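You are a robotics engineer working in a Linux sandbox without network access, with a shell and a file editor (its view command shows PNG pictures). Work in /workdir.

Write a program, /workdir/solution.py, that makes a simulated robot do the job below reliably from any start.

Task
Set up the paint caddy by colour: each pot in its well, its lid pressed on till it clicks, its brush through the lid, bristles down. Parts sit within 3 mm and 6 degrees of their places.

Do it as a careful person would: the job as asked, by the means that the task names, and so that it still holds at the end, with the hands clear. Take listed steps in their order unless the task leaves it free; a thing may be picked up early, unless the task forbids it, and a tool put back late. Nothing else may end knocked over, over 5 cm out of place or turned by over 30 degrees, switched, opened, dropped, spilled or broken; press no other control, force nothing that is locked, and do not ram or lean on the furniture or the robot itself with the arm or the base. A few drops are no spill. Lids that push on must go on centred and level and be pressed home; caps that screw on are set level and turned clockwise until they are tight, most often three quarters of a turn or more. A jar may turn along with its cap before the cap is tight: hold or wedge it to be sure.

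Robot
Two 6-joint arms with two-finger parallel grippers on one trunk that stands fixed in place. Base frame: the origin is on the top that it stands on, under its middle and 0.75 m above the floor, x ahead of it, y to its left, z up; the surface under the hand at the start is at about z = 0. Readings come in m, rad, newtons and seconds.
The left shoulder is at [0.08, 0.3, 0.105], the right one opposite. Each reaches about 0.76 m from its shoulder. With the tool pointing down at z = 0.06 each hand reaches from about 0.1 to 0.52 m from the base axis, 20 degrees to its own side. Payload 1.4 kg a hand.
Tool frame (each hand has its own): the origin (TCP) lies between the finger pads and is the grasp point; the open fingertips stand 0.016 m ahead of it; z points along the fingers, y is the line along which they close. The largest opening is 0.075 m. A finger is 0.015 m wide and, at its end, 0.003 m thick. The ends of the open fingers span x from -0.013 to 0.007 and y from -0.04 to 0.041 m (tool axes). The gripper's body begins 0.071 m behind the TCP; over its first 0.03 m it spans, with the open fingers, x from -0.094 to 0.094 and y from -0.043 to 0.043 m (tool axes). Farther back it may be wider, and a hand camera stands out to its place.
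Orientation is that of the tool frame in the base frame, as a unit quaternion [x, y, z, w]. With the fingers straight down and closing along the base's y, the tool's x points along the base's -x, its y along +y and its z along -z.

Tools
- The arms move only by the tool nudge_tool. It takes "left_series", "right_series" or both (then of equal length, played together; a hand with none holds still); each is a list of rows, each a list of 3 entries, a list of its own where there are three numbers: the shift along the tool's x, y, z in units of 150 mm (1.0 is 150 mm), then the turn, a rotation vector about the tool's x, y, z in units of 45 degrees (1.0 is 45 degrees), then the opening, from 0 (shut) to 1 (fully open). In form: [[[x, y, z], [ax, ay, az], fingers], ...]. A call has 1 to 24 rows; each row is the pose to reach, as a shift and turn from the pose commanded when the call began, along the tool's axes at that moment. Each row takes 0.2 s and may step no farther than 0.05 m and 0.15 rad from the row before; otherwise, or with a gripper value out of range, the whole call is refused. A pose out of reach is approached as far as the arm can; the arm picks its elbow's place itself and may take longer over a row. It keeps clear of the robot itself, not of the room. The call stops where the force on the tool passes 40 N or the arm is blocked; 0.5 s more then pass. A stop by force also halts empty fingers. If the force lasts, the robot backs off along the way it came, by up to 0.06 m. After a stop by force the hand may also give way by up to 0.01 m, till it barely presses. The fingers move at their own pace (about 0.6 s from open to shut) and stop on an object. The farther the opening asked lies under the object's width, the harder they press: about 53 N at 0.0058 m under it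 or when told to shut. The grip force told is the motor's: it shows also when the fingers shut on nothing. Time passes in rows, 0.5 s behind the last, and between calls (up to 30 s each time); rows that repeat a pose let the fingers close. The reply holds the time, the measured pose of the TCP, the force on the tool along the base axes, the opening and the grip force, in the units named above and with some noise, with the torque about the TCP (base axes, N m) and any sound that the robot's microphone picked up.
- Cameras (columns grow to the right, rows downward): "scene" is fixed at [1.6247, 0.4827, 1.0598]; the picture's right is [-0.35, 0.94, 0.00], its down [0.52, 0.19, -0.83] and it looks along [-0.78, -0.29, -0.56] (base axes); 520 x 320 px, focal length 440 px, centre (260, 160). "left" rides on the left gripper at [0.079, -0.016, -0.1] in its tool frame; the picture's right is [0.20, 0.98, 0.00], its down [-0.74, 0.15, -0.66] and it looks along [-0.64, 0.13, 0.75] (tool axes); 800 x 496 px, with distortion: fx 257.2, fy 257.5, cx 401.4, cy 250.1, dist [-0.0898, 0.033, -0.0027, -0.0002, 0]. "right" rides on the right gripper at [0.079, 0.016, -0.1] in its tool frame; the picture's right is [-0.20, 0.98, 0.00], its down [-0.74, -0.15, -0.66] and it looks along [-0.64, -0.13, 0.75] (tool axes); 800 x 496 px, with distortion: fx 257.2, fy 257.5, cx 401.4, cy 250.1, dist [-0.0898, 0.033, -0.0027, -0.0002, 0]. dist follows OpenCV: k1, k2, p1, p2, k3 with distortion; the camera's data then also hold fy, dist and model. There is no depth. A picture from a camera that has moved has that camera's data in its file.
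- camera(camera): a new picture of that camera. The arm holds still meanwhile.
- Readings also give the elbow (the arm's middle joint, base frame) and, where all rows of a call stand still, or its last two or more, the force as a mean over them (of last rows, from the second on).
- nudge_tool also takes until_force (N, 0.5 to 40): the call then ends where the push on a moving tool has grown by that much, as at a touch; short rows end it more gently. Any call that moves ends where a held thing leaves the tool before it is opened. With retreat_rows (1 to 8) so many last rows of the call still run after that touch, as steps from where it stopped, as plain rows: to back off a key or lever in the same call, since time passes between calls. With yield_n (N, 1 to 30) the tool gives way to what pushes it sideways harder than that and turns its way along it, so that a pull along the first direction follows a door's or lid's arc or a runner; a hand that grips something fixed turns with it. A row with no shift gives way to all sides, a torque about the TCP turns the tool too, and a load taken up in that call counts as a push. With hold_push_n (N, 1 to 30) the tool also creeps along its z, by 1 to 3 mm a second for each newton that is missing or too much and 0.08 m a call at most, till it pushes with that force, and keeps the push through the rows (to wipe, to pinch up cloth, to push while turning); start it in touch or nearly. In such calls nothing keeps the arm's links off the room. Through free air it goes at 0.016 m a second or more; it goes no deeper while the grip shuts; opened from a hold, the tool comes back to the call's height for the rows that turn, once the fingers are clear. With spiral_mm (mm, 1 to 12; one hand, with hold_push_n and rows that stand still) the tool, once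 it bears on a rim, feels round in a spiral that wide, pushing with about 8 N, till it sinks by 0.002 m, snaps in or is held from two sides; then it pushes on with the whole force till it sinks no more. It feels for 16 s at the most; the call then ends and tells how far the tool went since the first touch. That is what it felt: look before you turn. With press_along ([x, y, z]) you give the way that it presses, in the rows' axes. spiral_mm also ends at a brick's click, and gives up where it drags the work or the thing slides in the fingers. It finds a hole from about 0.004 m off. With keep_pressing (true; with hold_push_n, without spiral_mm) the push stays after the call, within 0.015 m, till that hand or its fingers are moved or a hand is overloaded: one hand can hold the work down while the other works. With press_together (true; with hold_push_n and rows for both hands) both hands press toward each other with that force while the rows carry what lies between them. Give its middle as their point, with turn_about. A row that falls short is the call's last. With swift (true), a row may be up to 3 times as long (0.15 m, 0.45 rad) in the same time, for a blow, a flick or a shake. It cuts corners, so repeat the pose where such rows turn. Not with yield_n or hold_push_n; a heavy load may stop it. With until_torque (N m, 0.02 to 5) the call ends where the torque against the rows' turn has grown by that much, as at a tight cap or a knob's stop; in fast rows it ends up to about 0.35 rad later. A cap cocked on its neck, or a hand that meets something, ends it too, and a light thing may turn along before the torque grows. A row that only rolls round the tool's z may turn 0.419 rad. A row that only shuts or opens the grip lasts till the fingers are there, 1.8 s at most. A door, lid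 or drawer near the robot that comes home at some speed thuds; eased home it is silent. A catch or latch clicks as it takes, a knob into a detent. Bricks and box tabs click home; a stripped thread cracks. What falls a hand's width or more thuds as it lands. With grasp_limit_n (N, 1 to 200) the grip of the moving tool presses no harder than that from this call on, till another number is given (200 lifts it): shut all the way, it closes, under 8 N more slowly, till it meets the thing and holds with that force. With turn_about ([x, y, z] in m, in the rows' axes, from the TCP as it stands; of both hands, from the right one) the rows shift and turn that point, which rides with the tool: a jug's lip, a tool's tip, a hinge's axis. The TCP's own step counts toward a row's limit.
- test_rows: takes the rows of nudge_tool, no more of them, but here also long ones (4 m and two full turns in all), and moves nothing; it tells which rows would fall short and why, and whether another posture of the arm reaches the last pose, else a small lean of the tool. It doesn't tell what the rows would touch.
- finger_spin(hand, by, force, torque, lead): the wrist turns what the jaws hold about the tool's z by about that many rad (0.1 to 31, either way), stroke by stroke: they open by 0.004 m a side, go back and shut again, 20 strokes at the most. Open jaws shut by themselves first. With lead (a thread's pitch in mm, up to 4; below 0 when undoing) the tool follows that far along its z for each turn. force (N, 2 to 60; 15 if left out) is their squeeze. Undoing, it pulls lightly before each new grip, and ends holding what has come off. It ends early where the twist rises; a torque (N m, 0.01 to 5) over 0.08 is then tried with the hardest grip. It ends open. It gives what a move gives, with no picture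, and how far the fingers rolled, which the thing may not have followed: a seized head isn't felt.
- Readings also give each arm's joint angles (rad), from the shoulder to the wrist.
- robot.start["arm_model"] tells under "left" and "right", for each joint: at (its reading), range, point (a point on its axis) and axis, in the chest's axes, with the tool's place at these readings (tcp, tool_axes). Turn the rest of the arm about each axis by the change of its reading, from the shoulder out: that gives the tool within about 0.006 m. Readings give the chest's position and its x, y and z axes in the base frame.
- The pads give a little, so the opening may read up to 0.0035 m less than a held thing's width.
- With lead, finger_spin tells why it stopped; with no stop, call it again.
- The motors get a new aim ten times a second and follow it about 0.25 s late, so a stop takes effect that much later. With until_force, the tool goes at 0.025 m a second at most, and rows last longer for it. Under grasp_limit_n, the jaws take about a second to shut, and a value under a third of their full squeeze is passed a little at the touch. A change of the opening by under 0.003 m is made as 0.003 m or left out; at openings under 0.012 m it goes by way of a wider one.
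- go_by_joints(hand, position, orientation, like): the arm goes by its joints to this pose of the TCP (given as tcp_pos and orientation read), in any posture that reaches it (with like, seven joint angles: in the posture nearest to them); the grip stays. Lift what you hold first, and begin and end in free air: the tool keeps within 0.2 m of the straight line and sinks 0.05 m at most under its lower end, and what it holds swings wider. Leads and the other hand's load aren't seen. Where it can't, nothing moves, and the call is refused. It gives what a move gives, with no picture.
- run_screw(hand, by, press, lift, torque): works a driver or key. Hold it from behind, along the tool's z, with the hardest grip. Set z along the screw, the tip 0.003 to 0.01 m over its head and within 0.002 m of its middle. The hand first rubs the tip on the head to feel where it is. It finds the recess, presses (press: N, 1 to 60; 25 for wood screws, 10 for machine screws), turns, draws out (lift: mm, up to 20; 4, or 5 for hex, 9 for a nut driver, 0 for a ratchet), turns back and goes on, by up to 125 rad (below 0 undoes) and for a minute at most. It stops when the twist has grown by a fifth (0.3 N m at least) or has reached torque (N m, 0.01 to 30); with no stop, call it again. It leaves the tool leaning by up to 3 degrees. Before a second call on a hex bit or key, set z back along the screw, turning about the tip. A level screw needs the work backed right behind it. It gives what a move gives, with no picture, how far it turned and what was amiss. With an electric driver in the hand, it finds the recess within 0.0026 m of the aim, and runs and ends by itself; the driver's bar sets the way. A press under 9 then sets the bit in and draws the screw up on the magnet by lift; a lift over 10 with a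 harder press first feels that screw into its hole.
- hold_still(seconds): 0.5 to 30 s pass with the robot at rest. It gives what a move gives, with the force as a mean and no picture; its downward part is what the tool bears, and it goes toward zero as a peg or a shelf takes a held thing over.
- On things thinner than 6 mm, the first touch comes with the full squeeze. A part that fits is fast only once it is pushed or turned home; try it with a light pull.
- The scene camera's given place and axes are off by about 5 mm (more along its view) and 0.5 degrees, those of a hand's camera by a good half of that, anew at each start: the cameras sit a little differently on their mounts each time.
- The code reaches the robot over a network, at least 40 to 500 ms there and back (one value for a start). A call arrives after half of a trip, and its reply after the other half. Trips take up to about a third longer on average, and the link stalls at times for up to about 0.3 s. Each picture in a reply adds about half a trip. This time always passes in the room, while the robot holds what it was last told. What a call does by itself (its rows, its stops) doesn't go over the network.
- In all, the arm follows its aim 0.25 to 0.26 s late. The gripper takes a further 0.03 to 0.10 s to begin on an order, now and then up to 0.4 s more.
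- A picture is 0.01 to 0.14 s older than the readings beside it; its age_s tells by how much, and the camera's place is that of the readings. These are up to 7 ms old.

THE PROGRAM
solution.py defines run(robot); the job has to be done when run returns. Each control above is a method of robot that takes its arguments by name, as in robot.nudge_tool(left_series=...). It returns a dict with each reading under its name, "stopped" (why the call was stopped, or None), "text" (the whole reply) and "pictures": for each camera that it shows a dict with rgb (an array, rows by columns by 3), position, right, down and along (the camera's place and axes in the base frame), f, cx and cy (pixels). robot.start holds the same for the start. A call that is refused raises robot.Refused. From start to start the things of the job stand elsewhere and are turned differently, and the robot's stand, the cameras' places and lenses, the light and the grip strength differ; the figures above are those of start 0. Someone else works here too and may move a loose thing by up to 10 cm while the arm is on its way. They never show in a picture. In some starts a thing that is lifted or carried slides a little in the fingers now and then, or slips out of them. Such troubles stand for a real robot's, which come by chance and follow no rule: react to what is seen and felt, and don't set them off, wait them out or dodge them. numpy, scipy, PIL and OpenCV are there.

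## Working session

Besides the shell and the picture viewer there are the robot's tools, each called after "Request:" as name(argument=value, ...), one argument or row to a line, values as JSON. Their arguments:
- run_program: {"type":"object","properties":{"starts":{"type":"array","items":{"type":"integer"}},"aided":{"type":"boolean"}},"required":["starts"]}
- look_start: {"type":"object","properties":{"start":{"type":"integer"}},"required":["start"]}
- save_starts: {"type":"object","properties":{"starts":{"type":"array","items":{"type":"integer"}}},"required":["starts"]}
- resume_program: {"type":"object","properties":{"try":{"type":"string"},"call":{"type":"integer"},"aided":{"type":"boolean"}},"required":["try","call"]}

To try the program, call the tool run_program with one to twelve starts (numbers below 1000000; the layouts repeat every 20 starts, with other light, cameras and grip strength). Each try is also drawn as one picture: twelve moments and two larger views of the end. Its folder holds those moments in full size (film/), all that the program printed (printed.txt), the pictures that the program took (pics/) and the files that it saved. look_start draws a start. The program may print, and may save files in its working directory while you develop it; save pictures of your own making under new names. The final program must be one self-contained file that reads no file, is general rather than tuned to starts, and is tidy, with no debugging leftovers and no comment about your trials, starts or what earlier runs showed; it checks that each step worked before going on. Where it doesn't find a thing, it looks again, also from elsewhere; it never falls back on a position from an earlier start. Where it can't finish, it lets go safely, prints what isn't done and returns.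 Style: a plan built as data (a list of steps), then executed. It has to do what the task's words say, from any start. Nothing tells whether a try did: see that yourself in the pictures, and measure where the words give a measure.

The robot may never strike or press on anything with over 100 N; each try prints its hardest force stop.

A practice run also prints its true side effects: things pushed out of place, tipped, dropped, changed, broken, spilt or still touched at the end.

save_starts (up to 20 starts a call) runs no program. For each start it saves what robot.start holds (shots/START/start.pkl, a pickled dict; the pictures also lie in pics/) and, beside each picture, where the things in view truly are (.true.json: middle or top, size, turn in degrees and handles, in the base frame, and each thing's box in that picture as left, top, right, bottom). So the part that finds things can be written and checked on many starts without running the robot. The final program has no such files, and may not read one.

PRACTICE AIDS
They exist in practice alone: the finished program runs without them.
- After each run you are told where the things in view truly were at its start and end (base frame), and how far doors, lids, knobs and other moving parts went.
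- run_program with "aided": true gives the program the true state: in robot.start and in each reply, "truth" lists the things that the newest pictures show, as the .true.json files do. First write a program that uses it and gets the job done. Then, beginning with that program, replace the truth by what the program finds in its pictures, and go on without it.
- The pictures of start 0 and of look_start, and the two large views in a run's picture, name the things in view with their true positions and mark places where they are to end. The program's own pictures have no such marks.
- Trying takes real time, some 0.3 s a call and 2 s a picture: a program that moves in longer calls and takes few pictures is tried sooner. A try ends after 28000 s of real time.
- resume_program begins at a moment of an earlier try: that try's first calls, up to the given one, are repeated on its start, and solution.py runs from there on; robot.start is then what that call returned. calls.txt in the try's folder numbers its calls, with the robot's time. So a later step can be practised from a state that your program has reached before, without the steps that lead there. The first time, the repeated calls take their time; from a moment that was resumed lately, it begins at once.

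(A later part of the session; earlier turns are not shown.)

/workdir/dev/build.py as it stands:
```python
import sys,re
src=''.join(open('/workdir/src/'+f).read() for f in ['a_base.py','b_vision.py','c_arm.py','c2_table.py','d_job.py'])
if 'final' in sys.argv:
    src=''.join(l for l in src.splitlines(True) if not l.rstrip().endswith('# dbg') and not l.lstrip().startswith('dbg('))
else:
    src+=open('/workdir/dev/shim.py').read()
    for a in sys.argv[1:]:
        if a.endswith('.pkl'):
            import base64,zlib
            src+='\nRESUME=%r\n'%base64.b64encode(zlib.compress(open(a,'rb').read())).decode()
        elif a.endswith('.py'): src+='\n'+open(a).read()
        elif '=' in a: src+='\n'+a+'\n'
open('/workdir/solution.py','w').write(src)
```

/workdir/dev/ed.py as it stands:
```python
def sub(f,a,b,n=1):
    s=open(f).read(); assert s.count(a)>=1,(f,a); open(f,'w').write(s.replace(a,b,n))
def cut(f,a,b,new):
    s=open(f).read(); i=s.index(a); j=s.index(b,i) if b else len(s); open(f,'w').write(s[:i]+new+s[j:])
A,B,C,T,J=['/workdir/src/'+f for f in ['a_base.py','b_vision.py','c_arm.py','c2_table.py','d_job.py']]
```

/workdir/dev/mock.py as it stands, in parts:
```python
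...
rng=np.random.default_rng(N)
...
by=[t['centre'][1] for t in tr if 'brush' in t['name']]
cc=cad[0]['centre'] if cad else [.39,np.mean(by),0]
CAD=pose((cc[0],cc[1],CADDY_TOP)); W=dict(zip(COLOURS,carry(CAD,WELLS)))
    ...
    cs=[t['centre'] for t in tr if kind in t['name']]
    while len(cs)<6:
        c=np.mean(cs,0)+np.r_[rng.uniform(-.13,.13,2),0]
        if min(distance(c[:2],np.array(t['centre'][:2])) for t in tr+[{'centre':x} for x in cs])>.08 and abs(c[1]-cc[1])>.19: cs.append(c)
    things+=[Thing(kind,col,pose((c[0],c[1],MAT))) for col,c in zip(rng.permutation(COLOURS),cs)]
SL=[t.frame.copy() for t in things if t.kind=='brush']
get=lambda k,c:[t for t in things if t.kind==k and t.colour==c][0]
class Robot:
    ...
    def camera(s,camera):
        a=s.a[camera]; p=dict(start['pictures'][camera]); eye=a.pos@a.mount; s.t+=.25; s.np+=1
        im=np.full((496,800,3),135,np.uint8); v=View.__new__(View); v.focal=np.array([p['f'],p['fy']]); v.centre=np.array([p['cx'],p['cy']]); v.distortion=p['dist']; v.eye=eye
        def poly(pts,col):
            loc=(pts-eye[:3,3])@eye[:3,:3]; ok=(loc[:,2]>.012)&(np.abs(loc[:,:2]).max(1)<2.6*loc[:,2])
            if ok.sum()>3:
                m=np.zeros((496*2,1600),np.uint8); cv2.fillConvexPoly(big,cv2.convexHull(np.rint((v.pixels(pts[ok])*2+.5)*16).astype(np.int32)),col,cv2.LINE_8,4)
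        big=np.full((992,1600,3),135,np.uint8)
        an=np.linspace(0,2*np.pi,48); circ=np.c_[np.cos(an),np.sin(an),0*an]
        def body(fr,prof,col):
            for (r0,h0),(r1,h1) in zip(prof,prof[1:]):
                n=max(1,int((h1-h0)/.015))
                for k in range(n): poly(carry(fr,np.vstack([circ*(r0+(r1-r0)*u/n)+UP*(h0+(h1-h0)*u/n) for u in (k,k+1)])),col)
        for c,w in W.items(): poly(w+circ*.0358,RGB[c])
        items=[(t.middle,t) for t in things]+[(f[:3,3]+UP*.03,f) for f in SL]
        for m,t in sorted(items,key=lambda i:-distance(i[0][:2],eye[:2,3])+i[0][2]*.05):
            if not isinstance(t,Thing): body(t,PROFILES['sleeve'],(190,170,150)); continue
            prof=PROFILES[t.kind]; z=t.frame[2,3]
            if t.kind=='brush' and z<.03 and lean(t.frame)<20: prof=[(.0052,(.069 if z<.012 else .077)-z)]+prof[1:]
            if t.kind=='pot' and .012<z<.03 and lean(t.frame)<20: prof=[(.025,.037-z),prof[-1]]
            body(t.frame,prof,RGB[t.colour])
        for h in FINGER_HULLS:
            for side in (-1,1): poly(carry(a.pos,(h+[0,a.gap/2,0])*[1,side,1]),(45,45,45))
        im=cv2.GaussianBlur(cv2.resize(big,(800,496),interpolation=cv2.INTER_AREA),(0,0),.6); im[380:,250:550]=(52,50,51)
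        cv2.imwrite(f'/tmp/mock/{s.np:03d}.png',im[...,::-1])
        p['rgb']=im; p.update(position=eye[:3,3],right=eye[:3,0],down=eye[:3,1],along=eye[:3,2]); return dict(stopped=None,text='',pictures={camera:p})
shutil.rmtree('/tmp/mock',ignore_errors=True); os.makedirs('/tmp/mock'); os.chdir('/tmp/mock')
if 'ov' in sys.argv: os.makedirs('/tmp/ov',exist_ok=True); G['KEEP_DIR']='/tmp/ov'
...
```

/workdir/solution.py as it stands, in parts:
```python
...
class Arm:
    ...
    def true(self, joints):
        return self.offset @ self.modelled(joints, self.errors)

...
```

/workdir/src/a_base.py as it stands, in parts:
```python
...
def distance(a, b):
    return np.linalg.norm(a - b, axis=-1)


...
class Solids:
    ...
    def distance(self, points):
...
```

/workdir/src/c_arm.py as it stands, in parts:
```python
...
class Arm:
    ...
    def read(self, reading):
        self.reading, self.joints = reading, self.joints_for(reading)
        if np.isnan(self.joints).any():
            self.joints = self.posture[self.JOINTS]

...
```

```bash
cd /workdir; grep -v "sink\|gap\|sight\|search\|glide\|turn\|CHECK\|MOVED\|load\|press" /tmp/m1.txt | cut -c1-170 | tail -30; ps aux | grep mock | head -3
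```

```text
agent     3103  0.0  0.0   4320  2680 ?        S    10:24   0:00 grep mock
```

```bash
cd /workdir; kill -INT 2972; sleep 3; cat /tmp/bash_jobs.1000/350681da9b9e/stderr | tail -30; kill -- -$(cat /tmp/bash_jobs.1000/350681da9b9e/pid); grep -v "sink\|gap\|sight\|search\|glide\|turn\|CHECK\|MOVED\|load\|press" /tmp/m1.txt | cut -c1-170 | tail -30; ls /tmp/mock | tail -3
```

```text
Traceback (most recent call last):
  File "/workdir/dev/mock.py", line 18, in <module>
    if min(distance(c[:2],np.array(t['centre'][:2])) for t in tr+[{'centre':x} for x in cs])>.08 and abs(c[1]-cc[1])>.19: cs.append(c)
       ~~~^^^^^^^^^^^^^^^^^^^^^^^^^^^^^^^^^^^^^^^^^^^^^^^^^^^^^^^^^^^^^^^^^^^^^^^^^^^^^^^^^^
  File "/workdir/dev/mock.py", line 18, in <genexpr>
    if min(distance(c[:2],np.array(t['centre'][:2])) for t in tr+[{'centre':x} for x in cs])>.08 and abs(c[1]-cc[1])>.19: cs.append(c)
                          ~~~~~~~~^^^^^^^^^^^^^^^^^
KeyboardInterrupt
001.png
002.png
003.png
```

```bash
cd /workdir; python3 - <<'E'
exec(open('/workdir/dev/ed.py').read())
sub('dev/mock.py',"""    while len(cs)<6:
        c=np.mean(cs,0)+np.r_[rng.uniform(-.13,.13,2),0]
        if min(distance(c[:2],np.array(t['centre'][:2])) for t in tr+[{'centre':x} for x in cs])>.08 and abs(c[1]-cc[1])>.19: cs.append(c)""","""    k=0
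    while len(cs)<6:
        k+=1; c=np.mean(cs,0)+np.r_[rng.uniform(-.13,.13,2),0]*(1+k/1000)
        if min(distance(c[:2],np.array(t['centre'][:2])) for t in tr+[{'centre':x} for x in cs])>.08-k*1e-5 and abs(c[1]-cc[1])>.19 and .17<c[0]<.49: cs.append(c)""")
E
for n in 1 18; do (timeout 300 python3 dev/mock.py $n > /tmp/m$n.txt; echo $n; grep -i "MOCK END\|MOCK HIT\|TROUBLE\|relay\|Not done\|Stopped\|Error" /tmp/m$n.txt | cut -c1-200 | head -20) & done; wait
```

```text
18
MOCK HIT left -3.8 [436.3  42.9 150.3]
MOCK HIT left -5.9 [434.7  43.6 150.3]
MOCK HIT left -5.9 [434.7  43.6 150.3]
MOCK HIT left -6.6 [434.8  43.7 135.7]
MOCK HIT left -11.0 [434.9  43.8 121.1]
MOCK HIT left -11.0 [434.9  43.8 106.5]
MOCK HIT left -11.0 [434.9  43.8  95.7]
MOCK HIT left -11.5 [434.9  43.8  89.8]
MOCK HIT left -13.6 [434.9  43.8  83.8]
MOCK HIT left -16.8 [434.9  43.8  77.8]
MOCK HIT left -16.8 [434.9  43.8  71.9]
MOCK HIT left -16.8 [434.9  43.8  65.9]
MOCK HIT left -16.8 [434.9  43.8  62.5]
MOCK HIT left -12.3 [434.9  43.8  62.5]
MOCK HIT left -12.3 [434.9  43.8  77.2]
MOCK HIT left -12.2 [434.9  43.8  92. ]
MOCK HIT left -12.2 [434.9  43.8 106.7]
MOCK HIT left -12.2 [434.9  43.8 121.5]
FileNotFoundError: [Errno 2] No such file or directory: 'ck_0145.pkl'
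MOCK END t=324 pics=45 bad: 17 ['red pot [-104. -225.   -8.] ax[0. 0.]', 'yellow pot [  25. -273.   -8.] ax[0. 0.]', 'orange pot [-221. -282.   -8.] ax[0. 0.]', 'blue pot [-157. -205.   -8.] ax[0. 0.]
1
MOCK END t=604 pics=65 bad: 0 []Traceback (most recent call last):
  File "/workdir/solution.py", line 1404, in run
    _run(_Logged(robot))
    ~~~~^^^^^^^^^^^^^^^^
  File "/workdir/solution.py", line 1368, in run
    action(*arguments)
    ~~~~~~^^^^^^^^^^^^
  File "/workdir/solution.py", line 1311, in set_up
    dbg(checkpoint(self))
        ~~~~~~~~~~^^^^^^
  File "/workdir/solution.py", line 1438, in checkpoint
    if KEEP_DIR == '.': _pickle.dump((job, extra, dict(_STATE)), open(f"ck_{_STATE['n']:04d}.pkl", 'wb'))
                                                                 ~~~~^^^^^^^^^^^^^^^^^^^^^^^^^^^^^^^^^^^
FileNotFoundError: [Errno 2] No such file or directory: 'ck_0145.pkl'
```

```bash
cd /workdir; sed -i "s#/tmp/mock/{s.np:03d}.png#{s.np:03d}.png#; s#shutil.rmtree('/tmp/mock',ignore_errors=True); os.makedirs('/tmp/mock'); os.chdir('/tmp/mock')#D=f'/tmp/mock{N}'; shutil.rmtree(D,ignore_errors=True); os.makedirs(D); os.chdir(D)#" dev/mock.py; grep -v "sink\|gap\|sight\|glide\|turn\|CHECK\|MOVED\|load\|press" /tmp/m18.txt | cut -c1-170 | head -70; wc -l solution.py; python3 -c "
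import json,glob
tr=json.load(open(glob.glob('shots/18/pics/*scene*.true.json')[0])); tr=tr['things'] if 'things' in tr else tr
for t in tr: print(t['name'],t['centre'],t.get('tilt'))"
```

```text
[2 p0 4s] go left 2 [[309.0, 296.0, 210.0], [316.0, 436.0, 210.0]]
[5 p1 9s] go left 2 [[316.0, 436.0, 210.0], [300.0, 283.0, 210.0]]
[7 p2 12s] go left 2 [[300.0, 283.0, 210.0], [254.0, 159.0, 210.0]]
[10 p3 19s] mount [ 79.2 -17.  -99.7]
[10 p3 19s] spot ['purple', 'blue', 'green', 'yellow', 'orange', 'red'] [390.  125.2  37.6] ax[-0.1  0. ] <264 s0.80 c0.86>
[10 p3 19s] go left 2 [[254.0, 159.0, 210.0], [305.0, 414.0, 210.0]]
[12 p3 26s] go right 2 [[399.0, -295.0, 210.0], [254.0, -159.0, 210.0]]
[15 p4 31s] go right 2 [[254.0, -159.0, 210.0], [344.0, -360.0, 210.0]]
[17 p5 36s] go right 2 [[344.0, -360.0, 210.0], [316.0, -436.0, 210.0]]
[19 p6 40s] mount [  78.6   16.  -101. ]
[19 p6 40s] go right 2 [[316.0, -436.0, 210.0], [331.0, 47.0, 210.0]]
[22 p7 48s] spot ['purple', 'blue', 'green', 'yellow', 'orange', 'red'] [389.8 124.8  37.8] ax[0. 0.] <276 s0.82 c0.88>
[22 p7 48s] go right 2 [[331.0, 47.0, 209.0], [270.0, -32.0, 209.0]]
[24 p8 51s] go right 2 [[270.0, -32.0, 209.0], [416.0, -41.0, 209.0]]
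[26 p9 56s] go right 2 [[416.0, -41.0, 209.0], [305.0, -414.0, 210.0]]
[28 p9 62s] go left 2 [[305.0, 414.0, 210.0], [300.0, -7.0, 209.0]]
[30 p10 68s] go left 2 [[301.0, -7.0, 209.0], [208.0, 111.0, 210.0]]
[32 p11 71s] caddy [390.1 125.1  37. ] ax[0. 0.] ['purple', 'blue', 'green', 'yellow', 'orange', 'red'] [array([-0.4,  1.7,  0.6, -0.9, -0.2, -0.1, -1.8,  0.7, -1.7,  0.3
[32 p11 71s] search red pot [ 244. -184.    9.] [0.  0.  0.  0.5 0.  0.  0.  0.  0.  0.  0. ] -> [ 242.1 -188.     9.4] ax[-0.  0.] <44 s1.00 c0.48>
[32 p11 71s] search orange pot [ 124. -156.    9.] [0. 0. 0. 0. 0. 0. 0. 0. 0. 0. 1.] -> [ 125.  -156.2    9.5] ax[-0.  0.] <92 s1.00 c1.00>
[32 p11 71s] search yellow pot [372. -60.   9.] [0. 0. 1. 1. 0. 0. 0. 1. 0. 1. 1.] -> [370.8 -59.8   9.4] ax[-0. -0.] <92 s1.00 c1.00>
[32 p11 71s] search green pot [ 316. -176.    9.] [0. 0. 0. 1. 0. 0. 0. 1. 0. 1. 0.] -> [ 316.  -174.     9.4] ax[-0. -0.] <92 s1.00 c1.00>
[32 p11 71s] search blue pot [276. -80.   9.] [0.  0.  1.  1.  0.  0.  0.  0.6 0.  0.  1. ] -> [277.  -80.1   9.4] ax[ 0. -0.] <92 s1.00 c1.00>
[32 p11 71s] search purple pot [188. -80.   9.] [0.  0.  0.9 1.  0.  0.  0.  0.  0.  0.  1. ] -> [189.1 -80.1   9.5] ax[-0. -0.] <92 s1.00 c1.00>
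[32 p11 71s] search red lid [276. 328.   9.] [0. 1. 0. 0. 0. 0. 1. 0. 0. 0. 0.] -> [276.9 329.9   9.5] ax[-0. -0.] <70 s1.00 c1.00>
[32 p11 71s] search orange lid [192. 496.   9.] [1. 1. 0. 0. 0. 0. 0. 0. 0. 0. 0.] -> [193.7 496.1   9.4] ax[ 0. -0.] <70 s1.00 c1.00>
[32 p11 71s] search yellow lid [188. 328.   9.] [0. 0. 0. 0. 0. 0. 1. 0. 0. 0. 0.] -> [189.2 329.8   9.3] ax[ 0. -0.] <70 s1.00 c1.00>
[32 p11 71s] search green lid [348. 352.   9.] [0. 1. 0. 0. 0. 0. 0. 0. 0. 0. 0.] -> [346.9 352.9   9.4] ax[-0. -0.] <70 s1.00 c1.00>
[32 p11 71s] search blue lid [312. 464.   9.] [1. 1. 0. 0. 0. 0. 0. 0. 0. 0. 0.] -> [312.2 463.4   9.4] ax[-0. -0.] <70 s1.00 c1.00>
[32 p11 71s] search purple lid [188. 416.   9.] [0. 1. 0. 0. 0. 0. 0. 0. 0. 0. 0.] -> [189.  414.9   9.4] ax[ 0. -0.] <70 s1.00 c1.00>
[32 p11 71s] search red brush [396.  -8.   9.] [0.  0.  0.  0.3 0.  0.  0.  0.  0.8 0.  0. ] -> [399.9  -1.2   9.7] ax[0. 0.] <75 s1.00 c1.00>
[32 p11 71s] search orange brush [164.  20.   9.] [0.  0.  0.3 0.  0.  0.  0.  0.  0.  0.  0. ] -> [165.   26.    8.8] ax[ 0. -0.] <28 s0.55 c0.68>
[32 p11 71s] search yellow brush [268. -56.   9.] [0.  0.  0.  0.  0.  0.  0.  0.5 0.  0.  0. ] -> [265.4 -54.4   9.1] ax[ 0. -0.] <20 s0.57 c0.47>
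[32 p11 71s] search yellow brush [300.  76.   9.] [0.  0.  0.5 0.  0.  0.  0.  0.  0.  0.  0. ] -> [298.5  79.1   9. ] ax[-0. -0.] <26 s0.81 c0.43>
[32 p11 71s] search yellow brush [288. 232.   9.] [0.  0.  0.5 0.  0.  0.  0.  0.  0.  0.  0. ] -> [285.4 231.3   9.1] ax[0. 0.] <22 s0.71 c0.41>
[32 p11 71s] search green brush [ 276. -208.    9.] [0.  0.  0.  0.5 0.  0.  0.  0.  0.  0.  0. ] -> [ 275.6 -208.2    9.1] ax[ 0. -0.] <17 s0.77 c0.29>
[32 p11 71s] search green brush [268. -96.   9.] [0.  0.  0.  0.  0.  0.  0.  0.  0.  0.4 0. ] -> [266.5 -94.6   9.2] ax[-0. -0.] <17 s0.57 c0.40>
[32 p11 71s] search green brush [ 236. -116.    9.] [0.  0.  0.  0.  0.  0.  0.  0.4 0.  0.  0. ] -> [ 235.1 -114.3    9. ] ax[0. 0.] <21 s0.66 c0.43>
[32 p11 71s] search blue brush [248. -44.   9.] [0.  0.  0.  0.  0.  0.  0.  0.  0.  0.6 0. ] -> [245.2 -39.8   9.1] ax[-0. -0.] <21 s0.72 c0.38>
[32 p11 71s] search blue brush [220. -56.   9.] [0.  0.  0.  0.  0.  0.  0.  0.5 0.  0.  0. ] -> [218.6 -55.5   9.2] ax[-0. -0.] <14 s0.88 c0.21>
[32 p11 71s] search blue brush [ 248. -152.    9.] [0.  0.  0.  0.4 0.  0.  0.  0.  0.  0.  0. ] -> [ 247.8 -154.     9.1] ax[ 0. -0.] <21 s0.60 c0.47>
[32 p11 71s] search purple brush [ 192. -152.    9.] [0.  0.  0.  0.4 0.  0.  0.  0.  0.  0.  0. ] -> [ 193.  -156.3    9.1] ax[-0. -0.] <19 s0.56 c0.45>
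[32 p11 71s] search purple brush [192.  68.   9.] [0.  0.  0.4 0.  0.  0.  0.  0.  0.  0.  0. ] -> [192.2  70.9   9.1] ax[ 0. -0.] <25 s0.54 c0.61>
[32 p11 71s] search purple brush [152.  48.   9.] [0.  0.  0.  0.  0.  0.  0.  0.  0.  0.  0.3] -> [151.4  52.4   8.9] ax[0. 0.] <23 s0.49 c0.63>
[32 p11 71s] find red pot
[32 p11 71s] go left 2 [[208.0, 111.0, 210.0], [270.0, 32.0, 209.0]]
[34 p12 74s] search red pot [ 244. -188.    9.] [1.] -> [ 242.3 -187.5    9.4] ax[0. 0.] <92 s1.00 c1.00>
[34 p12 74s] search yellow lid [ 396. -104.    9.] [0.6] -> [ 396. -104.    9.] ax[0. 0.] <0 s0.00 c0.00>
[34 p12 74s] search blue lid [ 280. -132.    9.] [0.6] -> [ 280.6 -127.4    8.9] ax[-0. -0.] <21 s1.00 c0.30>
[34 p12 74s] search purple lid [ 172. -128.    9.] [0.6] -> [ 174.1 -126.8    8.9] ax[-0. -0.] <11 s1.00 c0.16>
[34 p12 74s] search orange brush [188. -32.   9.] [0.5] -> [189.4 -27.3   9. ] ax[-0.  0.] <21 s0.84 c0.33>
[34 p12 74s] search green brush [284. -40.   9.] [0.6] -> [282.5 -34.9   9. ] ax[0. 0.] <24 s0.86 c0.38>
[34 p12 74s] search blue brush [260.  12.   9.] [0.4] -> [259.8  17.1   9.1] ax[0. 0.] <28 s0.57 c0.65>
[34 p12 74s] search purple brush [224.  12.   9.] [0.3] -> [224.8  14.8   9.1] ax[-0.  0.] <20 s0.51 c0.52>
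[34 p12 74s] find orange brush
[34 p12 74s] go left 2 [[270.0, 32.0, 209.0], [305.0, 414.0, 210.0]]
[36 p12 82s] go right 2 [[305.0, -414.0, 210.0], [270.0, -32.0, 209.0]]
[38 p13 86s] check red brush [ 53.2 -37.1 -11.8] ax[0. 0.] <70 s1.00 c1.00>
[38 p13 86s] check orange brush [0. 0. 0.] ax[0. 0.] <0 s0.00 c0.79>
[38 p13 86s] check green brush [0. 0. 0.] ax[0. 0.] <0 s0.00 c1.00>
[38 p13 86s] check blue brush [ 1.2 -2.4  0. ] ax[ 0.4 -0.6] <13 s0.72 c0.24>
[38 p13 86s] search yellow lid [416. -64.   9.] [0.6] -> [416. -64.   9.] ax[0. 0.] <0 s0.00 c0.00>
[38 p13 86s] search yellow brush [280. -60.   9.] [0.4] -> [278.2 -59.5   9.2] ax[0. 0.] <22 s0.52 c0.56>
[38 p13 86s] find orange brush
[38 p13 86s] go right 2 [[270.0, -32.0, 209.0], [335.0, -100.0, 209.0]]
[40 p14 91s] check red brush [ 53.7 -37.7 -11.8] ax[ 0. -0.] <71 s1.00 c1.00>
[40 p14 91s] check orange brush [0. 0. 0.] ax[0. 0.] <0 s0.00 c0.87>
[40 p14 91s] check green brush [0. 0. 0.] ax[0. 0.] <0 s0.00 c0.80>
[40 p14 91s] check blue brush [0. 0. 0.] ax[0. 0.] <0 s0.00 c0.68>
[40 p14 91s] search yellow brush [ 348. -124.    9.] [0.4] -> [ 345.6 -126.1    9.1] ax[-0.  0.] <27 s0.59 c0.61>
1452 solution.py
non-spill pot [0.242, -0.188, 0.037] 0
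stubby brush [0.4, 0.2, 0.084] 0
non-spill pot [0.371, -0.06, 0.037] 0
stubby brush [0.4, 0.05, 0.084] 0
non-spill pot [0.125, -0.157, 0.033] 14
stubby brush [0.4, 0.15, 0.084] 0
non-spill pot [0.277, -0.08, 0.037] 0
stubby brush [0.4, 0.25, 0.084] 0
non-spill pot [0.189, -0.08, 0.037] 0
stubby brush [0.4, 0.0, 0.084] 0
non-spill pot [0.316, -0.174, 0.037] 0
stubby brush [0.4, 0.1, 0.084] 0
funnel lid [0.277, 0.33, 0.017] 0
funnel lid [0.189, 0.415, 0.017] 0
funnel lid [0.347, 0.353, 0.017] 0
funnel lid [0.189, 0.33, 0.017] 0
```

```bash
cd /workdir; sed -i 's/else \[.39,np.mean(by),0\]/else [.39 if [t for t in tr if "brush" in t["name"]][0]["centre"][0]<.3 else .26,np.mean(by),0]/' dev/mock.py; grep -n "cc=" dev/mock.py; python3 dev/build.py
```

```text
11:cc=cad[0]['centre'] if cad else [.39 if [t for t in tr if "brush" in t["name"]][0]["centre"][0]<.3 else .26,np.mean(by),0]
```

Request:
run_program(
  starts=[0,3],
  aided=true,
)

```text
start 0: the program ran to its end; ended at 915 s after 544 calls; force stops 0; side effects: none; picture: runs/009_start0/film.png
truly, at the start (base frame, m): non-spill pot middle [0.386, 0.325, 0.037], turned -76.0 degrees; stubby brush middle [0.25, -0.1, 0.084], turned 0.0 degrees; non-spill pot middle [0.199, 0.204, 0.037], turned -172.0 degrees; stubby brush middle [0.25, 0.05, 0.084], turned 0.0 degrees; non-spill pot middle [0.483, 0.292, 0.037], turned -147.0 degrees; stubby brush middle [0.25, -0.05, 0.084], turned 0.0 degrees; non-spill pot middle [0.357, 0.168, 0.037], turned 119.0 degrees; stubby brush middle [0.25, -0.15, 0.084], turned 0.0 degrees; non-spill pot middle [0.481, 0.172, 0.037], turned 15.0 degrees; stubby brush middle [0.25, 0.1, 0.084], turned 0.0 degrees; non-spill pot middle [0.309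, 0.364, 0.037], turned 2.0 degrees; stubby brush middle [0.25, 0.0, 0.084], turned 0.0 degrees; funnel lid middle [0.373, -0.23, 0.017], turned 0.0 degrees; funnel lid middle [0.466, -0.361, 0.017], turned 45.0 degrees; funnel lid middle [0.208, -0.299, 0.017], turned 116.0 degrees; funnel lid middle [0.461, -0.23, 0.017], turned 0.0 degrees
truly, at the end (base frame, m): non-spill pot middle [0.434, 0.065, 0.045], turned -104.0 degrees; stubby brush middle [0.436, 0.065, 0.096], turned 39.0 degrees; non-spill pot middle [0.434, -0.024, 0.045], turned 150.0 degrees; stubby brush middle [0.434, -0.022, 0.096], turned -42.0 degrees; non-spill pot middle [0.434, -0.114, 0.045], turned -180.0 degrees; stubby brush middle [0.434, -0.113, 0.096], turned -59.0 degrees; non-spill pot middle [0.345, 0.063, 0.045], turned 88.0 degrees; stubby brush middle [0.344, 0.062, 0.096], turned 16.0 degrees; non-spill pot middle [0.346, -0.024, 0.045], turned -38.0 degrees; stubby brush middle [0.347, -0.025, 0.096], turned -26.0 degrees; non-spill pot middle [0.346, -0.111, 0.045], turned -89.0 degrees; stubby brush middle [0.347, -0.112, 0.096], turned -30.0 degrees; funnel lid middle [0.434, 0.065, 0.069], turned 14.0 degrees; funnel lid middle [0.434, -0.024, 0.069], turned 89.0 degrees; funnel lid middle [0.434, -0.114, 0.069], turned -164.0 degrees; funnel lid middle [0.345, 0.063, 0.069], turned 57.0 degrees
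7]
[524 p69 884s] sight right <42 s1.00 c0.11> off [ 3.4  0.6 -0.4 -0.7  0.5 -0.9]
[524 p69 884s] hover green brush [ 7.3 -0.9 97.2] ax[-1.5 -0.8] TRUE mid [350.  60. 197.] tilt 1 mine-true [-8.  -3.9 -4.2]
[525 p69 886s]    glide [ 1.  -3.7 78. ] [-11.9   3.7  -9.4] [2.3 3.  3. ]
[526 p69 887s]    turn [-0.6 -2.2 66.1] [-16.1   9.9  -4.7] [2.2 2.3 1.8]
[527 p69 888s]    sink 61.6 [ 0.7 -0.6 63.5] [-11.7   5.   -4.3] [1.3 1.5 2.2]
[528 p69 890s]    sink 60.1 [-0.9  0.6 59.2] [-11.5   6.4   0.7] [3.1 2.4 1.8]
[529 p69 891s]    sink 57.7 [-0.1  0.4 57.8] [-12.    6.3   2.5] [1.6 2.4 1.2]
[530 p69 892s]    sink 49.8 [ 0.1  0.6 50.1] [-10.9   4.    3. ] [1.4 2.6 1.5]
[531 p69 893s]    sink 42.1 [ 0.5  0.2 42.4] [-6.9  2.4 -1.4] [2.  3.5 2.7]
[532 p69 894s]    sink 34.4 [ 0.4  0.5 34.7] [-7.1  1.7  1.1] [1.  1.6 2.7]
[533 p69 895s]    sink 26.7 [-0.   0.3 27.2] [-7.1  1.6  1.1] [2.  2.4 1.3]
[534 p69 896s]    sink 19.2 [-0.3  0.5 19. ] [-7.1  1.6  1.1] [2.7 2.7 1.1]
[535 p69 897s]    sink 11.0 [ 0.2  0.3 11. ] [-6.5  1.9 -0.6] [1.2 2.  1.2]
[536 p69 898s]    sink 3.0 [-0.7  0.5  2.9] [-5.8  2.2  3.3] [ 0.1 -1.  -0.3]
[537 p69 900s]    sink 0.0 [ 0.6 -0.4  2.4] [-6.5  2.  -0.6] [2.1 2.9 1.6]
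[538 p69 901s]    sink 0.0 [-0.8  0.7 -0.8] [-5.9  2.1  3.3] [1.7 2.  1.8]
[538 p69 901s] left -0.8 green brush 
[538 p69 901s] gap 9.2
[541 p70 904s] sight right <57 s1.00 c0.15> off [ 0.3  4.6 -2.3 -0.6 -0.2  0. ]
[541 p70 904s] check green brush [ 1.7  1.5 -0. ] ax[-1.3 -1.6] <63 s1.00 c0.82>
[541 p70 904s] placed green brush True home True TRUE mid [344.  62.  96.] tilt 0 mine-true [-7.8 -4.2 -0.1]
CHECKPOINT 541
[541 p70 904s] go right 2 [[331.0, 53.0, 222.0], [294.0, -2.0, 209.0]]
[543 p71 908s] sight right <177 s1.00 c0.46> off [-0.4  2.3 -1.1  0.3  0.5  1. ]
[543 p71 908s] inspect red lid <27 s0.96 c0.40>
[543 p71 908s] inspect red brush <23 s1.00 c0.30>
[543 p71 908s] inspect orange lid <12 s0.41 c0.41>
[543 p71 908s] inspect orange brush <17 s1.00 c0.22>
[543 p71 908s] inspect yellow lid <25 s0.60 c0.60>
[543 p71 908s] inspect yellow brush <75 s1.00 c0.97>
[543 p71 908s] inspect green lid <36 s0.97 c0.53>
[543 p71 908s] inspect green brush <69 s1.00 c0.90>
[543 p71 908s] inspect blue lid <35 s0.95 c0.53>
[543 p71 908s] inspect blue brush <52 s0.95 c0.71>
[543 p71 908s] inspect purple lid <38 s1.00 c0.54>
[543 p71 908s] inspect purple brush <67 s0.97 c0.90>
[543 p71 908s] go right 2 [[297.0, 2.0, 206.0], [305.0, -414.0, 211.0]]
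The caddy is set up.
real 1826 cpu 80

start 3: the program ran to its end; ended at 890 s after 647 calls; force stops 0; side effects: none; picture: runs/009_start3/film.png
truly, at the start (base frame, m): non-spill pot middle [0.383, 0.148, 0.037], turned 85.0 degrees; stubby brush middle [0.247, -0.201, 0.084], turned 3.0 degrees; non-spill pot middle [0.284, 0.08, 0.037], turned 0.0 degrees; stubby brush middle [0.248, -0.051, 0.084], turned 5.0 degrees; non-spill pot middle [0.501, 0.153, 0.037], turned 119.0 degrees; stubby brush middle [0.248, -0.151, 0.084], turned 3.0 degrees; non-spill pot middle [0.361, 0.065, 0.037], turned 106.0 degrees; non-spill pot middle [0.459, 0.079, 0.037], turned 0.0 degrees; stubby brush middle [0.249, -0.001, 0.084], turned 3.0 degrees; non-spill pot middle [0.236, 0.162, 0.037], turned 153.0 degrees; stubby brush middle [0.248, -0.101, 0.084], turned 2.0 degrees; funnel lid middle [0.372, -0.33, 0.017], turned 0.0 degrees; funnel lid middle [0.499, -0.419, 0.017], turned 160.0 degrees; funnel lid middle [0.258, -0.451, 0.017], turned 73.0 degrees; funnel lid middle [0.46, -0.33, 0.017], turned 0.0 degrees; funnel lid middle [0.285, -0.33, 0.017], turned 0.0 degrees
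truly, at the end (base frame, m): non-spill pot middle [0.434, -0.036, 0.045], turned 87.0 degrees; stubby brush middle [0.434, -0.035, 0.096], turned 33.0 degrees; non-spill pot middle [0.433, -0.125, 0.045], turned -7.0 degrees; stubby brush middle [0.433, -0.125, 0.096], turned -49.0 degrees; non-spill pot middle [0.432, -0.214, 0.045], turned 135.0 degrees; stubby brush middle [0.435, -0.213, 0.096], turned -58.0 degrees; non-spill pot middle [0.345, -0.036, 0.045], turned 98.0 degrees; stubby brush middle [0.345, -0.036, 0.096], turned 16.0 degrees; non-spill pot middle [0.345, -0.125, 0.045], turned -45.0 degrees; stubby brush middle [0.346, -0.125, 0.096], turned -27.0 degrees; non-spill pot middle [0.345, -0.214, 0.045], turned 130.0 degrees; stubby brush middle [0.345, -0.214, 0.096], turned -34.0 degrees; funnel lid middle [0.434, -0.036, 0.069], turned 47.0 degrees; funnel lid middle [0.433, -0.125, 0.069], turned -162.0 degrees; funnel lid middle [0.432, -0.214, 0.069], turned 125.0 degrees; funnel lid middle [0.345, -0.036, 0.069], turned 68.0 degrees

[628 p82 867s] load green brush <76 s1.00 c0.66> swell 0.00 slip [ 1.5 -5.5 -0.9 -0.  -0.2  0.7]
[628 p82 867s] sight right <93 s0.99 c0.24> off [ 3.7  1.6 -1.2  0.6  0.  -0.1]
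[628 p82 867s] hover green brush [-4.4 -5.6 94.6] ax[0.3 0.2] TRUE mid [341. -40. 191.] tilt 1 mine-true [-3.9  1.4 -0.4]
[629 p82 869s]    glide [-0.9 -1.5 77.6] [-7.5  8.4  4.5] [2.4 2.4 1.7]
[630 p82 870s]    turn [-0.5  0.  70.6] [-1.1  7.5 -1. ] [2.8 3.5 3.2]
[631 p82 870s]    sink 64.0 [ 0.7  0.9 65. ] [-0.2  5.3 -0.4] [3.2 2.3 2.7]
[632 p82 871s]    sink 61.0 [ 0.3 -0.6 60. ] [-1.6  5.1 -3.4] [2.9 2.5 2.4]
[633 p82 872s]    sink 58.2 [-0.7 -0.4 57.8] [-2.9  6.7 -1.5] [2.1 0.5 2.3]
[634 p82 873s]    sink 49.8 [ 0.2  0.5 50.5] [-0.4  5.8 -1.2] [2.8 3.  2.7]
[635 p82 874s]    sink 42.5 [-0.   0.6 42.1] [-3.4  6.6  0.3] [3.2 2.  2.3]
[636 p82 875s]    sink 34.1 [ 0.2 -1.  34. ] [-3.9  6.8 -6.3] [2.5 1.5 2.5]
[637 p82 876s]    sink 26.0 [-1.1 -0.7 26.3] [-3.4  9.1 -3.8] [1.7 1.2 0.8]
[638 p82 877s]    sink 18.3 [-0.2  0.9 18.2] [-3.5  9.2 -3.8] [1.7 0.6 0.4]
[639 p82 878s]    sink 10.2 [-0.2 -0.3  9.6] [-4.7  8.5 -6.1] [1.2 1.3 0.1]
[640 p82 879s]    sink 1.6 [0.  0.9 2.5] [-3.5  9.2 -3.8] [1.4 1.6 0.6]
[641 p82 880s]    sink 0.0 [ 0.8 -0.  -0.1] [-3.5  7.  -8. ] [2.  1.6 1.5]
[641 p82 880s] left -0.1 green brush 
[641 p82 880s] gap 9.4
[644 p83 882s] sight right <89 s0.96 c0.24> off [ 3.8  1.7 -0.5 -0.  -0.1 -0.1]
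[644 p83 882s] check green brush [-0.7  1.1 -0. ] ax[ 0.3 -0.1] <61 s1.00 c0.79>
[644 p83 882s] placed green brush True home True TRUE mid [345. -36.  96.] tilt 0 mine-true [-4.4  2.8 -0. ]
CHECKPOINT 644
[644 p83 882s] go right 2 [[337.0, -37.0, 222.0], [327.0, -198.0, 212.0]]
[646 p84 886s] sight right <203 s0.97 c0.55> off [-0.6  1.6 -4.3  0.8 -1.7  0.1]
[646 p84 886s] inspect red lid <22 s1.00 c0.31>
[646 p84 886s] inspect red brush <68 s0.96 c0.92>
[646 p84 886s] inspect orange lid <35 s0.95 c0.53>
[646 p84 886s] inspect orange brush <29 s1.00 c0.38>
[646 p84 886s] inspect yellow lid <17 s0.52 c0.47>
[646 p84 886s] inspect yellow brush <14 s1.00 c0.18>
[646 p84 886s] inspect green lid <37 s0.93 c0.57>
[646 p84 886s] inspect green brush <67 s1.00 c0.87>
[646 p84 886s] inspect blue lid <36 s0.95 c0.54>
[646 p84 886s] inspect blue brush <65 s1.00 c0.84>
[646 p84 886s] inspect purple lid <33 s0.94 c0.50>
[646 p84 886s] inspect purple brush <61 s1.00 c0.79>
[646 p84 886s] go right 2 [[331.0, -194.0, 212.0], [304.0, -415.0, 211.0]]
The caddy is set up.
real 1798 cpu 94
```

```bash
cd /workdir; cat > dev/sum.sh <<'E'
#!/bin/bash
# sum.sh RUN: the notable lines
for d in /workdir/runs/$1*; do echo "== $d"; grep -v "   sink\|gap \|sight \|search \| go \|glide\|   turn\|CHECK\|load \|press \|check \|inspect \|hover \|choose .*\]$\| pick \|heard: snap\|mount\| spot \|left [-0-9.]* [a-z]* [a-z]* $\|True home True" $d/printed.txt | cut -c1-${2:-150}; grep relay $d/printed.txt | cut -c1-150; done
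E
chmod +x dev/sum.sh; dev/sum.sh 009
```

```text
== /workdir/runs/009_start0
[27 p10 77s] caddy [380.7 -29.3  37. ] ax[0. 0.] ['purple', 'blue', 'green', 'yellow', 'orange', 'red'] [array([ -1.4,  -1.7,   6. ,  35. , -19.2,  -5
[27 p10 77s] find orange pot
[29 p11 90s] find orange pot
[31 p12 95s] find orange pot
[35 p13 109s] find yellow lid
[38 p14 118s] find yellow lid
[40 p15 122s] find yellow lid
The caddy is set up.
real 1826 cpu 80
== /workdir/runs/009_start3
[28 p10 68s] caddy [ 385.6 -121.9   37. ] ax[0. 0.] ['red', 'orange', 'yellow', 'green', 'blue', 'purple'] [array([ 11.6,  10. ,  -4.4,  20.2,  60.3, 
[52 p13 111s] placed yellow pot True home False TRUE mid [304. 147.  37.] tilt 0 mine-true [-5.3  3.  -1.8]
yellow lid: it isn't where it was
[217 p32 358s] TROUBLE None
[218 p32 360s] find yellow lid
[220 p33 362s] find yellow lid
[222 p34 366s] find yellow lid
[386 p54 589s] left 12.3 green lid BLOCKED
[407 p57 615s] GONE yellow brush <0 s0.00 c0.60>
[407 p57 615s] MOVED yellow brush [ 268.2 -153.4   84.8] -> [ 245.4 -148.7    8.4] ax[ 0. -0.]
yellow brush: things have moved
[407 p57 615s] TROUBLE None
[438 p60 650s] placed yellow brush True home False TRUE mid [ 432. -214.   96.] tilt 0 mine-true [-2.5  4.2 -0.1]
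yellow brush: it isn't where it was
[440 p61 652s] TROUBLE None
[441 p61 654s] find yellow brush
[559 p74 787s] placed purple brush True home False TRUE mid [ 343. -213.   96.] tilt 2 mine-true [-1.9  3.  -0.1]
The caddy is set up.
real 1798 cpu 94
[28 p10 68s] choose yellow pot [497.  159.8   8.4] ax[-0.  0.] left cost 18.5 tilt 15.0 yaw 0.0 relay [300. 150.   9.]
```

View /workdir/runs/009_start3/film.png

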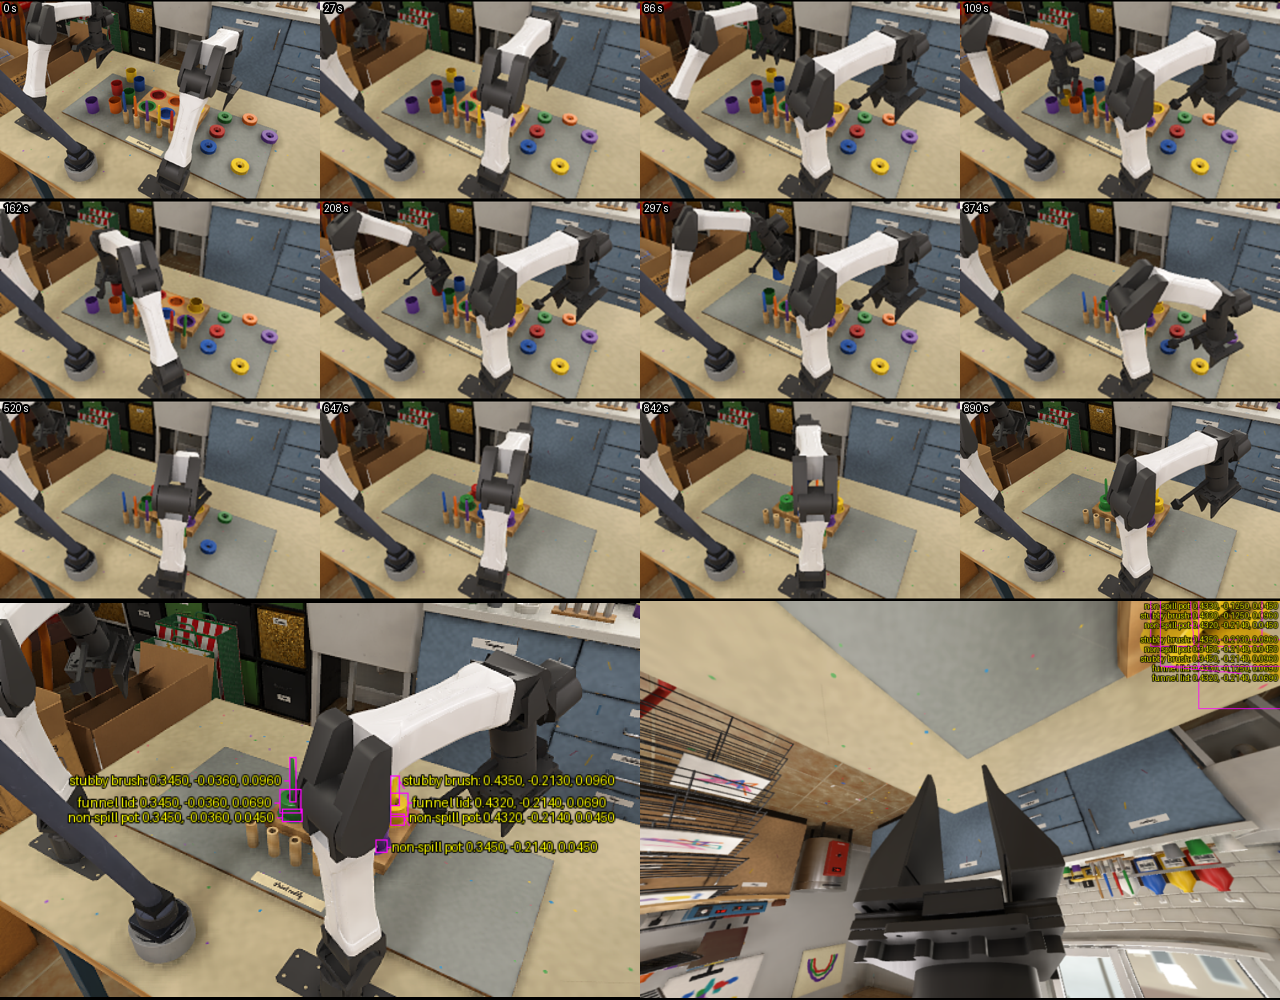

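```bash
cd /workdir; grep "yellow lid" runs/009_start3/printed.txt | head -12 | cut -c1-170; echo; sed -n '/choose yellow brush/,/choose .* brush.*434/p' runs/009_start3/printed.txt | grep -v "gap\|   turn" | head -0; grep "yellow brush\|purple brush" runs/009_start3/printed.txt | cut -c1-170 | head -50; echo; grep -h "placed.*brush\|hover.*brush\|check.*brush.*s[01].[5-90]" runs/009_start0/printed.txt | cut -c1-150
```

```text
[28 p10 68s] search yellow lid [ 256. -448.    9.] [0.  0.  0.  0.  0.2 1.  0.  0.  0.  0. ] -> [ 257.1 -448.6    9.3] ax[-0.  0.] <64 s0.91 c1.00>
[56 p14 126s] search yellow lid [352. 184.   9.] [0.4] -> [350.  179.2   8.9] ax[0. 0.] <10 s0.77 c0.19>
[213 p31 346s] choose yellow lid [ 257.1 -448.6    9.3] ax[-0.  0.] right cost 9.2 tilt 15.0 yaw -38.0  [ 428.8 -209.3   60.7]
[217 p32 358s] search yellow lid [ 256. -448.    9.] [0.4] -> [ 256.6 -446.8    9.4] ax[0. 0.] <46 s0.66 c1.00>
yellow lid: it isn't where it was
[218 p32 360s] find yellow lid
[220 p33 362s] find yellow lid
[222 p34 366s] find yellow lid
[224 p35 369s] search yellow lid [ 260. -448.    9.] [1.] -> [ 259.  -447.8    8.8] ax[0. 0.] <68 s0.97 c1.00>
[224 p35 369s] choose yellow lid [ 259.  -447.8    8.8] ax[0. 0.] right cost 7.7 tilt 15.0 yaw -38.0  [ 428.8 -209.3   60.7]
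[226 p36 374s] pick yellow lid [ 257.8 -447.     9.3] ax[-0.  0.] change [ 0.  -0.1  0.  -1.2  0.8  0.5] hand off [ 1.8 -8.7  6.9  2.1  0.2 45. ]
[235 p37 387s] load yellow lid <23 s0.55 c0.60> swell 0.03 slip [ 1.4  9.7 -0.4 -0.5 -0.2 -1.8]

[28 p10 68s] search yellow brush [ 244. -148.    9.] [0.  0.  0.  1.  0.  0.  0.8 0.2 0.  0.9] -> [ 245.8 -148.5    8.5] ax[ 0.1 -0. ] <50 s0.68 c0.97>
[28 p10 68s] search yellow brush [ 272. -156.    9.] [0.  0.  0.  0.  0.  0.  0.9 0.  0.  0. ] -> [ 268.2 -153.4    9.8] ax[ 0. -0.] <46 s0.78 c0.79>
[28 p10 68s] search purple brush [ 244. -100.    9.] [0.  0.  0.  1.  0.  0.  0.9 0.6 0.8 0.7] -> [245.2 -98.5   8.9] ax[ 0. -0.] <73 s0.99 c0.99>
[405 p56 611s] choose yellow brush [ 268.2 -153.4    9.8] ax[ 0. -0.] right cost 4.9 tilt 30.0 yaw 45.0  [ 429.3 -209.1   21. ]
[407 p57 615s] GONE yellow brush <0 s0.00 c0.60>
[407 p57 615s] search yellow brush [ 244. -152.    9.] [1.] -> [ 245.4 -148.7    8.4] ax[ 0. -0.] <68 s0.91 c1.00>
[407 p57 615s] MOVED yellow brush [ 268.2 -153.4   84.8] -> [ 245.4 -148.7    8.4] ax[ 0. -0.]
[407 p57 615s] pick yellow brush [ 245.4 -148.7    8.4] ax[ 0. -0.] change [ -0.1   0.1  -0.  -22.8   4.7  -1.4] hand off [-11.2  -6.1  12.   24.1  -2.2  67. ]
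yellow brush: things have moved
[408 p57 617s] choose yellow brush [ 245.4 -148.7    8.4] ax[ 0. -0.] right cost 5.5 tilt 30.0 yaw 75.0  [ 429.3 -209.1   21. ]
[410 p58 620s] pick yellow brush [ 245.6 -147.9    8.1] ax[ 0. -0.] change [ 0.1  0.4  0.   0.3  0.8 -0.4] hand off [ -4.7 -11.7  -0.1   2.3   2.1  67. ]
[423 p59 636s] load yellow brush <61 s0.82 c0.64> swell 0.09 slip [ 1.3  4.2 -0.8 -0.3 -0.3 -0.3]
[423 p59 636s] hover yellow brush [-6.6  2.5 96.9] ax[ 0.6 -0.1] TRUE mid [ 425. -211.  196.] tilt 0 mine-true [-1.   2.8 -3.5]
[435 p59 647s] left -0.0 yellow brush 
[438 p60 650s] check yellow brush [4.6 0.7 0.1] ax[-4.2 -0.7] <44 s0.72 c0.79>
[438 p60 650s] placed yellow brush True home False TRUE mid [ 432. -214.   96.] tilt 0 mine-true [-2.5  4.2 -0.1]
[438 p60 650s] choose yellow brush [ 434.9 -208.8   21.1] ax[-4.2 -0.7] right cost 4.9 tilt 30.0 yaw 15.0  [ 429.3 -209.1   21. ]
[440 p61 652s] check yellow brush [ 0.4 -0.1 -0.1] ax[-0.4 -0.1] <35 s0.54 c0.84>
yellow brush: it isn't where it was
[441 p61 654s] find yellow brush
[443 p62 656s] check yellow brush [ 2.6 -3.3  0. ] ax[-3.   2.1] <68 s0.97 c0.91>
[443 p62 656s] choose yellow brush [ 432.9 -212.8   21. ] ax[-3.   2.1] right cost 5.0 tilt 30.0 yaw 15.0  [ 429.3 -209.1   21. ]
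[445 p63 660s] check yellow brush [4.5 0.  0.1] ax[-4.  -0.5] <44 s0.70 c0.82>
[445 p63 660s] pick yellow brush [ 434.8 -209.5   21.1] ax[-4.  -0.5] change [ 45.7 -18.5   1.5  -0.5  -2.6  -0.2] hand off [-52.7  29.6  -4.7   0.2   3.6  63.3]
[456 p64 672s] load yellow brush <55 s0.72 c0.66> swell 0.01 slip [-1.7 25.   1.   0.7  0.1  0.3]
[456 p64 672s] hover yellow brush [-3.2 -1.5 96.4] ax[1.  0.5] TRUE mid [ 431. -213.  194.] tilt 4 mine-true [-3.5  3.  -1.6]
[470 p64 685s] left -0.9 yellow brush 
[473 p65 688s] check yellow brush [-0.2  0.1 -0. ] ax[0.1 0.6] <52 s0.83 c0.82>
[473 p65 688s] placed yellow brush True home True TRUE mid [ 435. -213.   96.] tilt 3 mine-true [-4.7  4.4 -0.1]
[529 p71 754s] choose purple brush [244.2 -98.8   8.8] ax[ 0. -0.] right cost 4.7 tilt 30.0 yaw 45.0  [ 342.4 -210.5   21. ]
[531 p72 758s] pick purple brush [245.3 -98.5   8.7] ax[ 0. -0.] change [ 0.6  0.4 -0.   1.2  0.2 -0. ] hand off [ 6.  -3.3 10.2  1.9  3.1 65.5]
[542 p73 771s] load purple brush <71 s0.92 c0.66> swell 0.19 slip [ 1.4  5.9 -0.9  0.5 -0.4  0.7]
[542 p73 771s] hover purple brush [-1.8  1.  95.1] ax[0.  0.2] TRUE mid [ 343. -212.  193.] tilt 0 mine-true [-1.9  1.8 -2. ]
[556 p73 785s] left 0.7 purple brush 
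[559 p74 787s] check purple brush [ 3.5 -0.9  0.1] ax[-3.6  0.9] <62 s1.00 c0.79>
[559 p74 787s] placed purple brush True home False TRUE mid [ 343. -213.   96.] tilt 2 mine-true [-1.9  3.  -0.1]
[559 p74 787s] choose purple brush [ 345.8 -211.1   21.1] ax[-3.6  0.9] right cost 4.7 tilt 30.0 yaw 22.0  [ 342.4 -210.5   21. ]
[561 p75 790s] check purple brush [ 3.7 -0.7  0.1] ax[-3.8  0.7] <62 s1.00 c0.81>
[561 p75 790s] pick purple brush [ 346.  -210.9   21.1] ax[-3.8  0.7] change [ 2.4 -3.4  0.1 -0.2 -0.1 -0. ] hand off [ -9.3   8.5 -17.9   1.5  -3.2  63.7]
[572 p76 802s] load purple brush <73 s0.95 c0.66> swell 0.16 slip [ 2.8 21.2 -1.7  0.9 -0.2  0.2]
[572 p76 802s] hover purple brush [-2.8  2.9 95.7] ax[0.9 0.2] TRUE mid [ 344. -210.  193.] tilt 1 mine-true [-2.9  1.2 -1.4]
[584 p76 814s] left -0.5 purple brush 
[587 p77 817s] check purple brush [ 0.4 -1.  -0.1] ax[-0.6 -0.1] <61 s1.00 c0.79>
[587 p77 817s] placed purple brush True home True TRUE mid [ 345. -214.   96.] tilt 0 mine-true [-3.   2.7 -0.1]
[646 p84 886s] inspect yellow brush <14 s1.00 c0.18>
[646 p84 886s] inspect purple brush <61 s1.00 c0.79>

[384 p54 682s] hover yellow brush [ 0.1  4.3 99.1] ax[-0.9 -0.1] TRUE mid [ 431. -108.  197.] tilt 1 mine-true [-6.8 -6.  -2.7]
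[401 p55 701s] check yellow brush [ 1.4  0.1 -0. ] ax[-0.9 -0.4] <63 s1.00 c0.81>
[401 p55 701s] placed yellow brush True home True TRUE mid [ 434. -113.   96.] tilt 0 mine-true [-8.6 -4.4 -0.1]
[414 p57 723s] hover orange brush [-4.2 -0.1 99.1] ax[0.1 0.5] TRUE mid [428. -22. 197.] tilt 1 mine-true [-7.7 -6.5 -1.9]
[427 p58 738s] check orange brush [ 0.5  1.9 -0.1] ax[-1.  -0.9] <54 s0.84 c0.83>
[427 p58 738s] placed orange brush True home True TRUE mid [434. -22.  96.] tilt 0 mine-true [-10.2  -6.4  -0.1]
[441 p60 767s] hover red brush [-5.7 -3.5 99.7] ax[0.4 0.4] TRUE mid [429.  60. 197.] tilt 1 mine-true [-8.3 -1.2 -2.1]
[455 p61 784s] check red brush [ 1.7  1.4 -0.1] ax[-0.8  0.2] <63 s1.00 c0.82>
[455 p61 784s] placed red brush True home True TRUE mid [436.  65.  96.] tilt 1 mine-true [-11.2  -4.5  -0.1]
[469 p63 810s] hover purple brush [-4.6  3.6 95.9] ax[ 0.9 -0.2] TRUE mid [ 342. -108.  193.] tilt 0 mine-true [-7.6 -6.5 -1.1]
[485 p64 828s] check purple brush [ 0.1 -0.6 -0. ] ax[0.1 0.4] <62 s1.00 c0.81>
[485 p64 828s] placed purple brush True home True TRUE mid [ 347. -112.   96.] tilt 0 mine-true [-9.5 -5.7 -0. ]
[497 p66 848s] hover blue brush [-2.8  2.5 92.9] ax[1.1 0.8] TRUE mid [343. -20. 190.] tilt 0 mine-true [-7.2 -7.6 -0.9]
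[511 p67 864s] check blue brush [ 0.5 -0.4 -0.1] ax[ 0.2 -0.2] <63 s1.00 c0.82>
[511 p67 864s] placed blue brush True home True TRUE mid [347. -25.  96.] tilt 0 mine-true [-9.5 -5.2 -0.1]
[524 p69 884s] hover green brush [ 7.3 -0.9 97.2] ax[-1.5 -0.8] TRUE mid [350.  60. 197.] tilt 1 mine-true [-8.  -3.9 -4.2]
[541 p70 904s] check green brush [ 1.7  1.5 -0. ] ax[-1.3 -1.6] <63 s1.00 c0.82>
[541 p70 904s] placed green brush True home True TRUE mid [344.  62.  96.] tilt 0 mine-true [-7.8 -4.2 -0.1]
```

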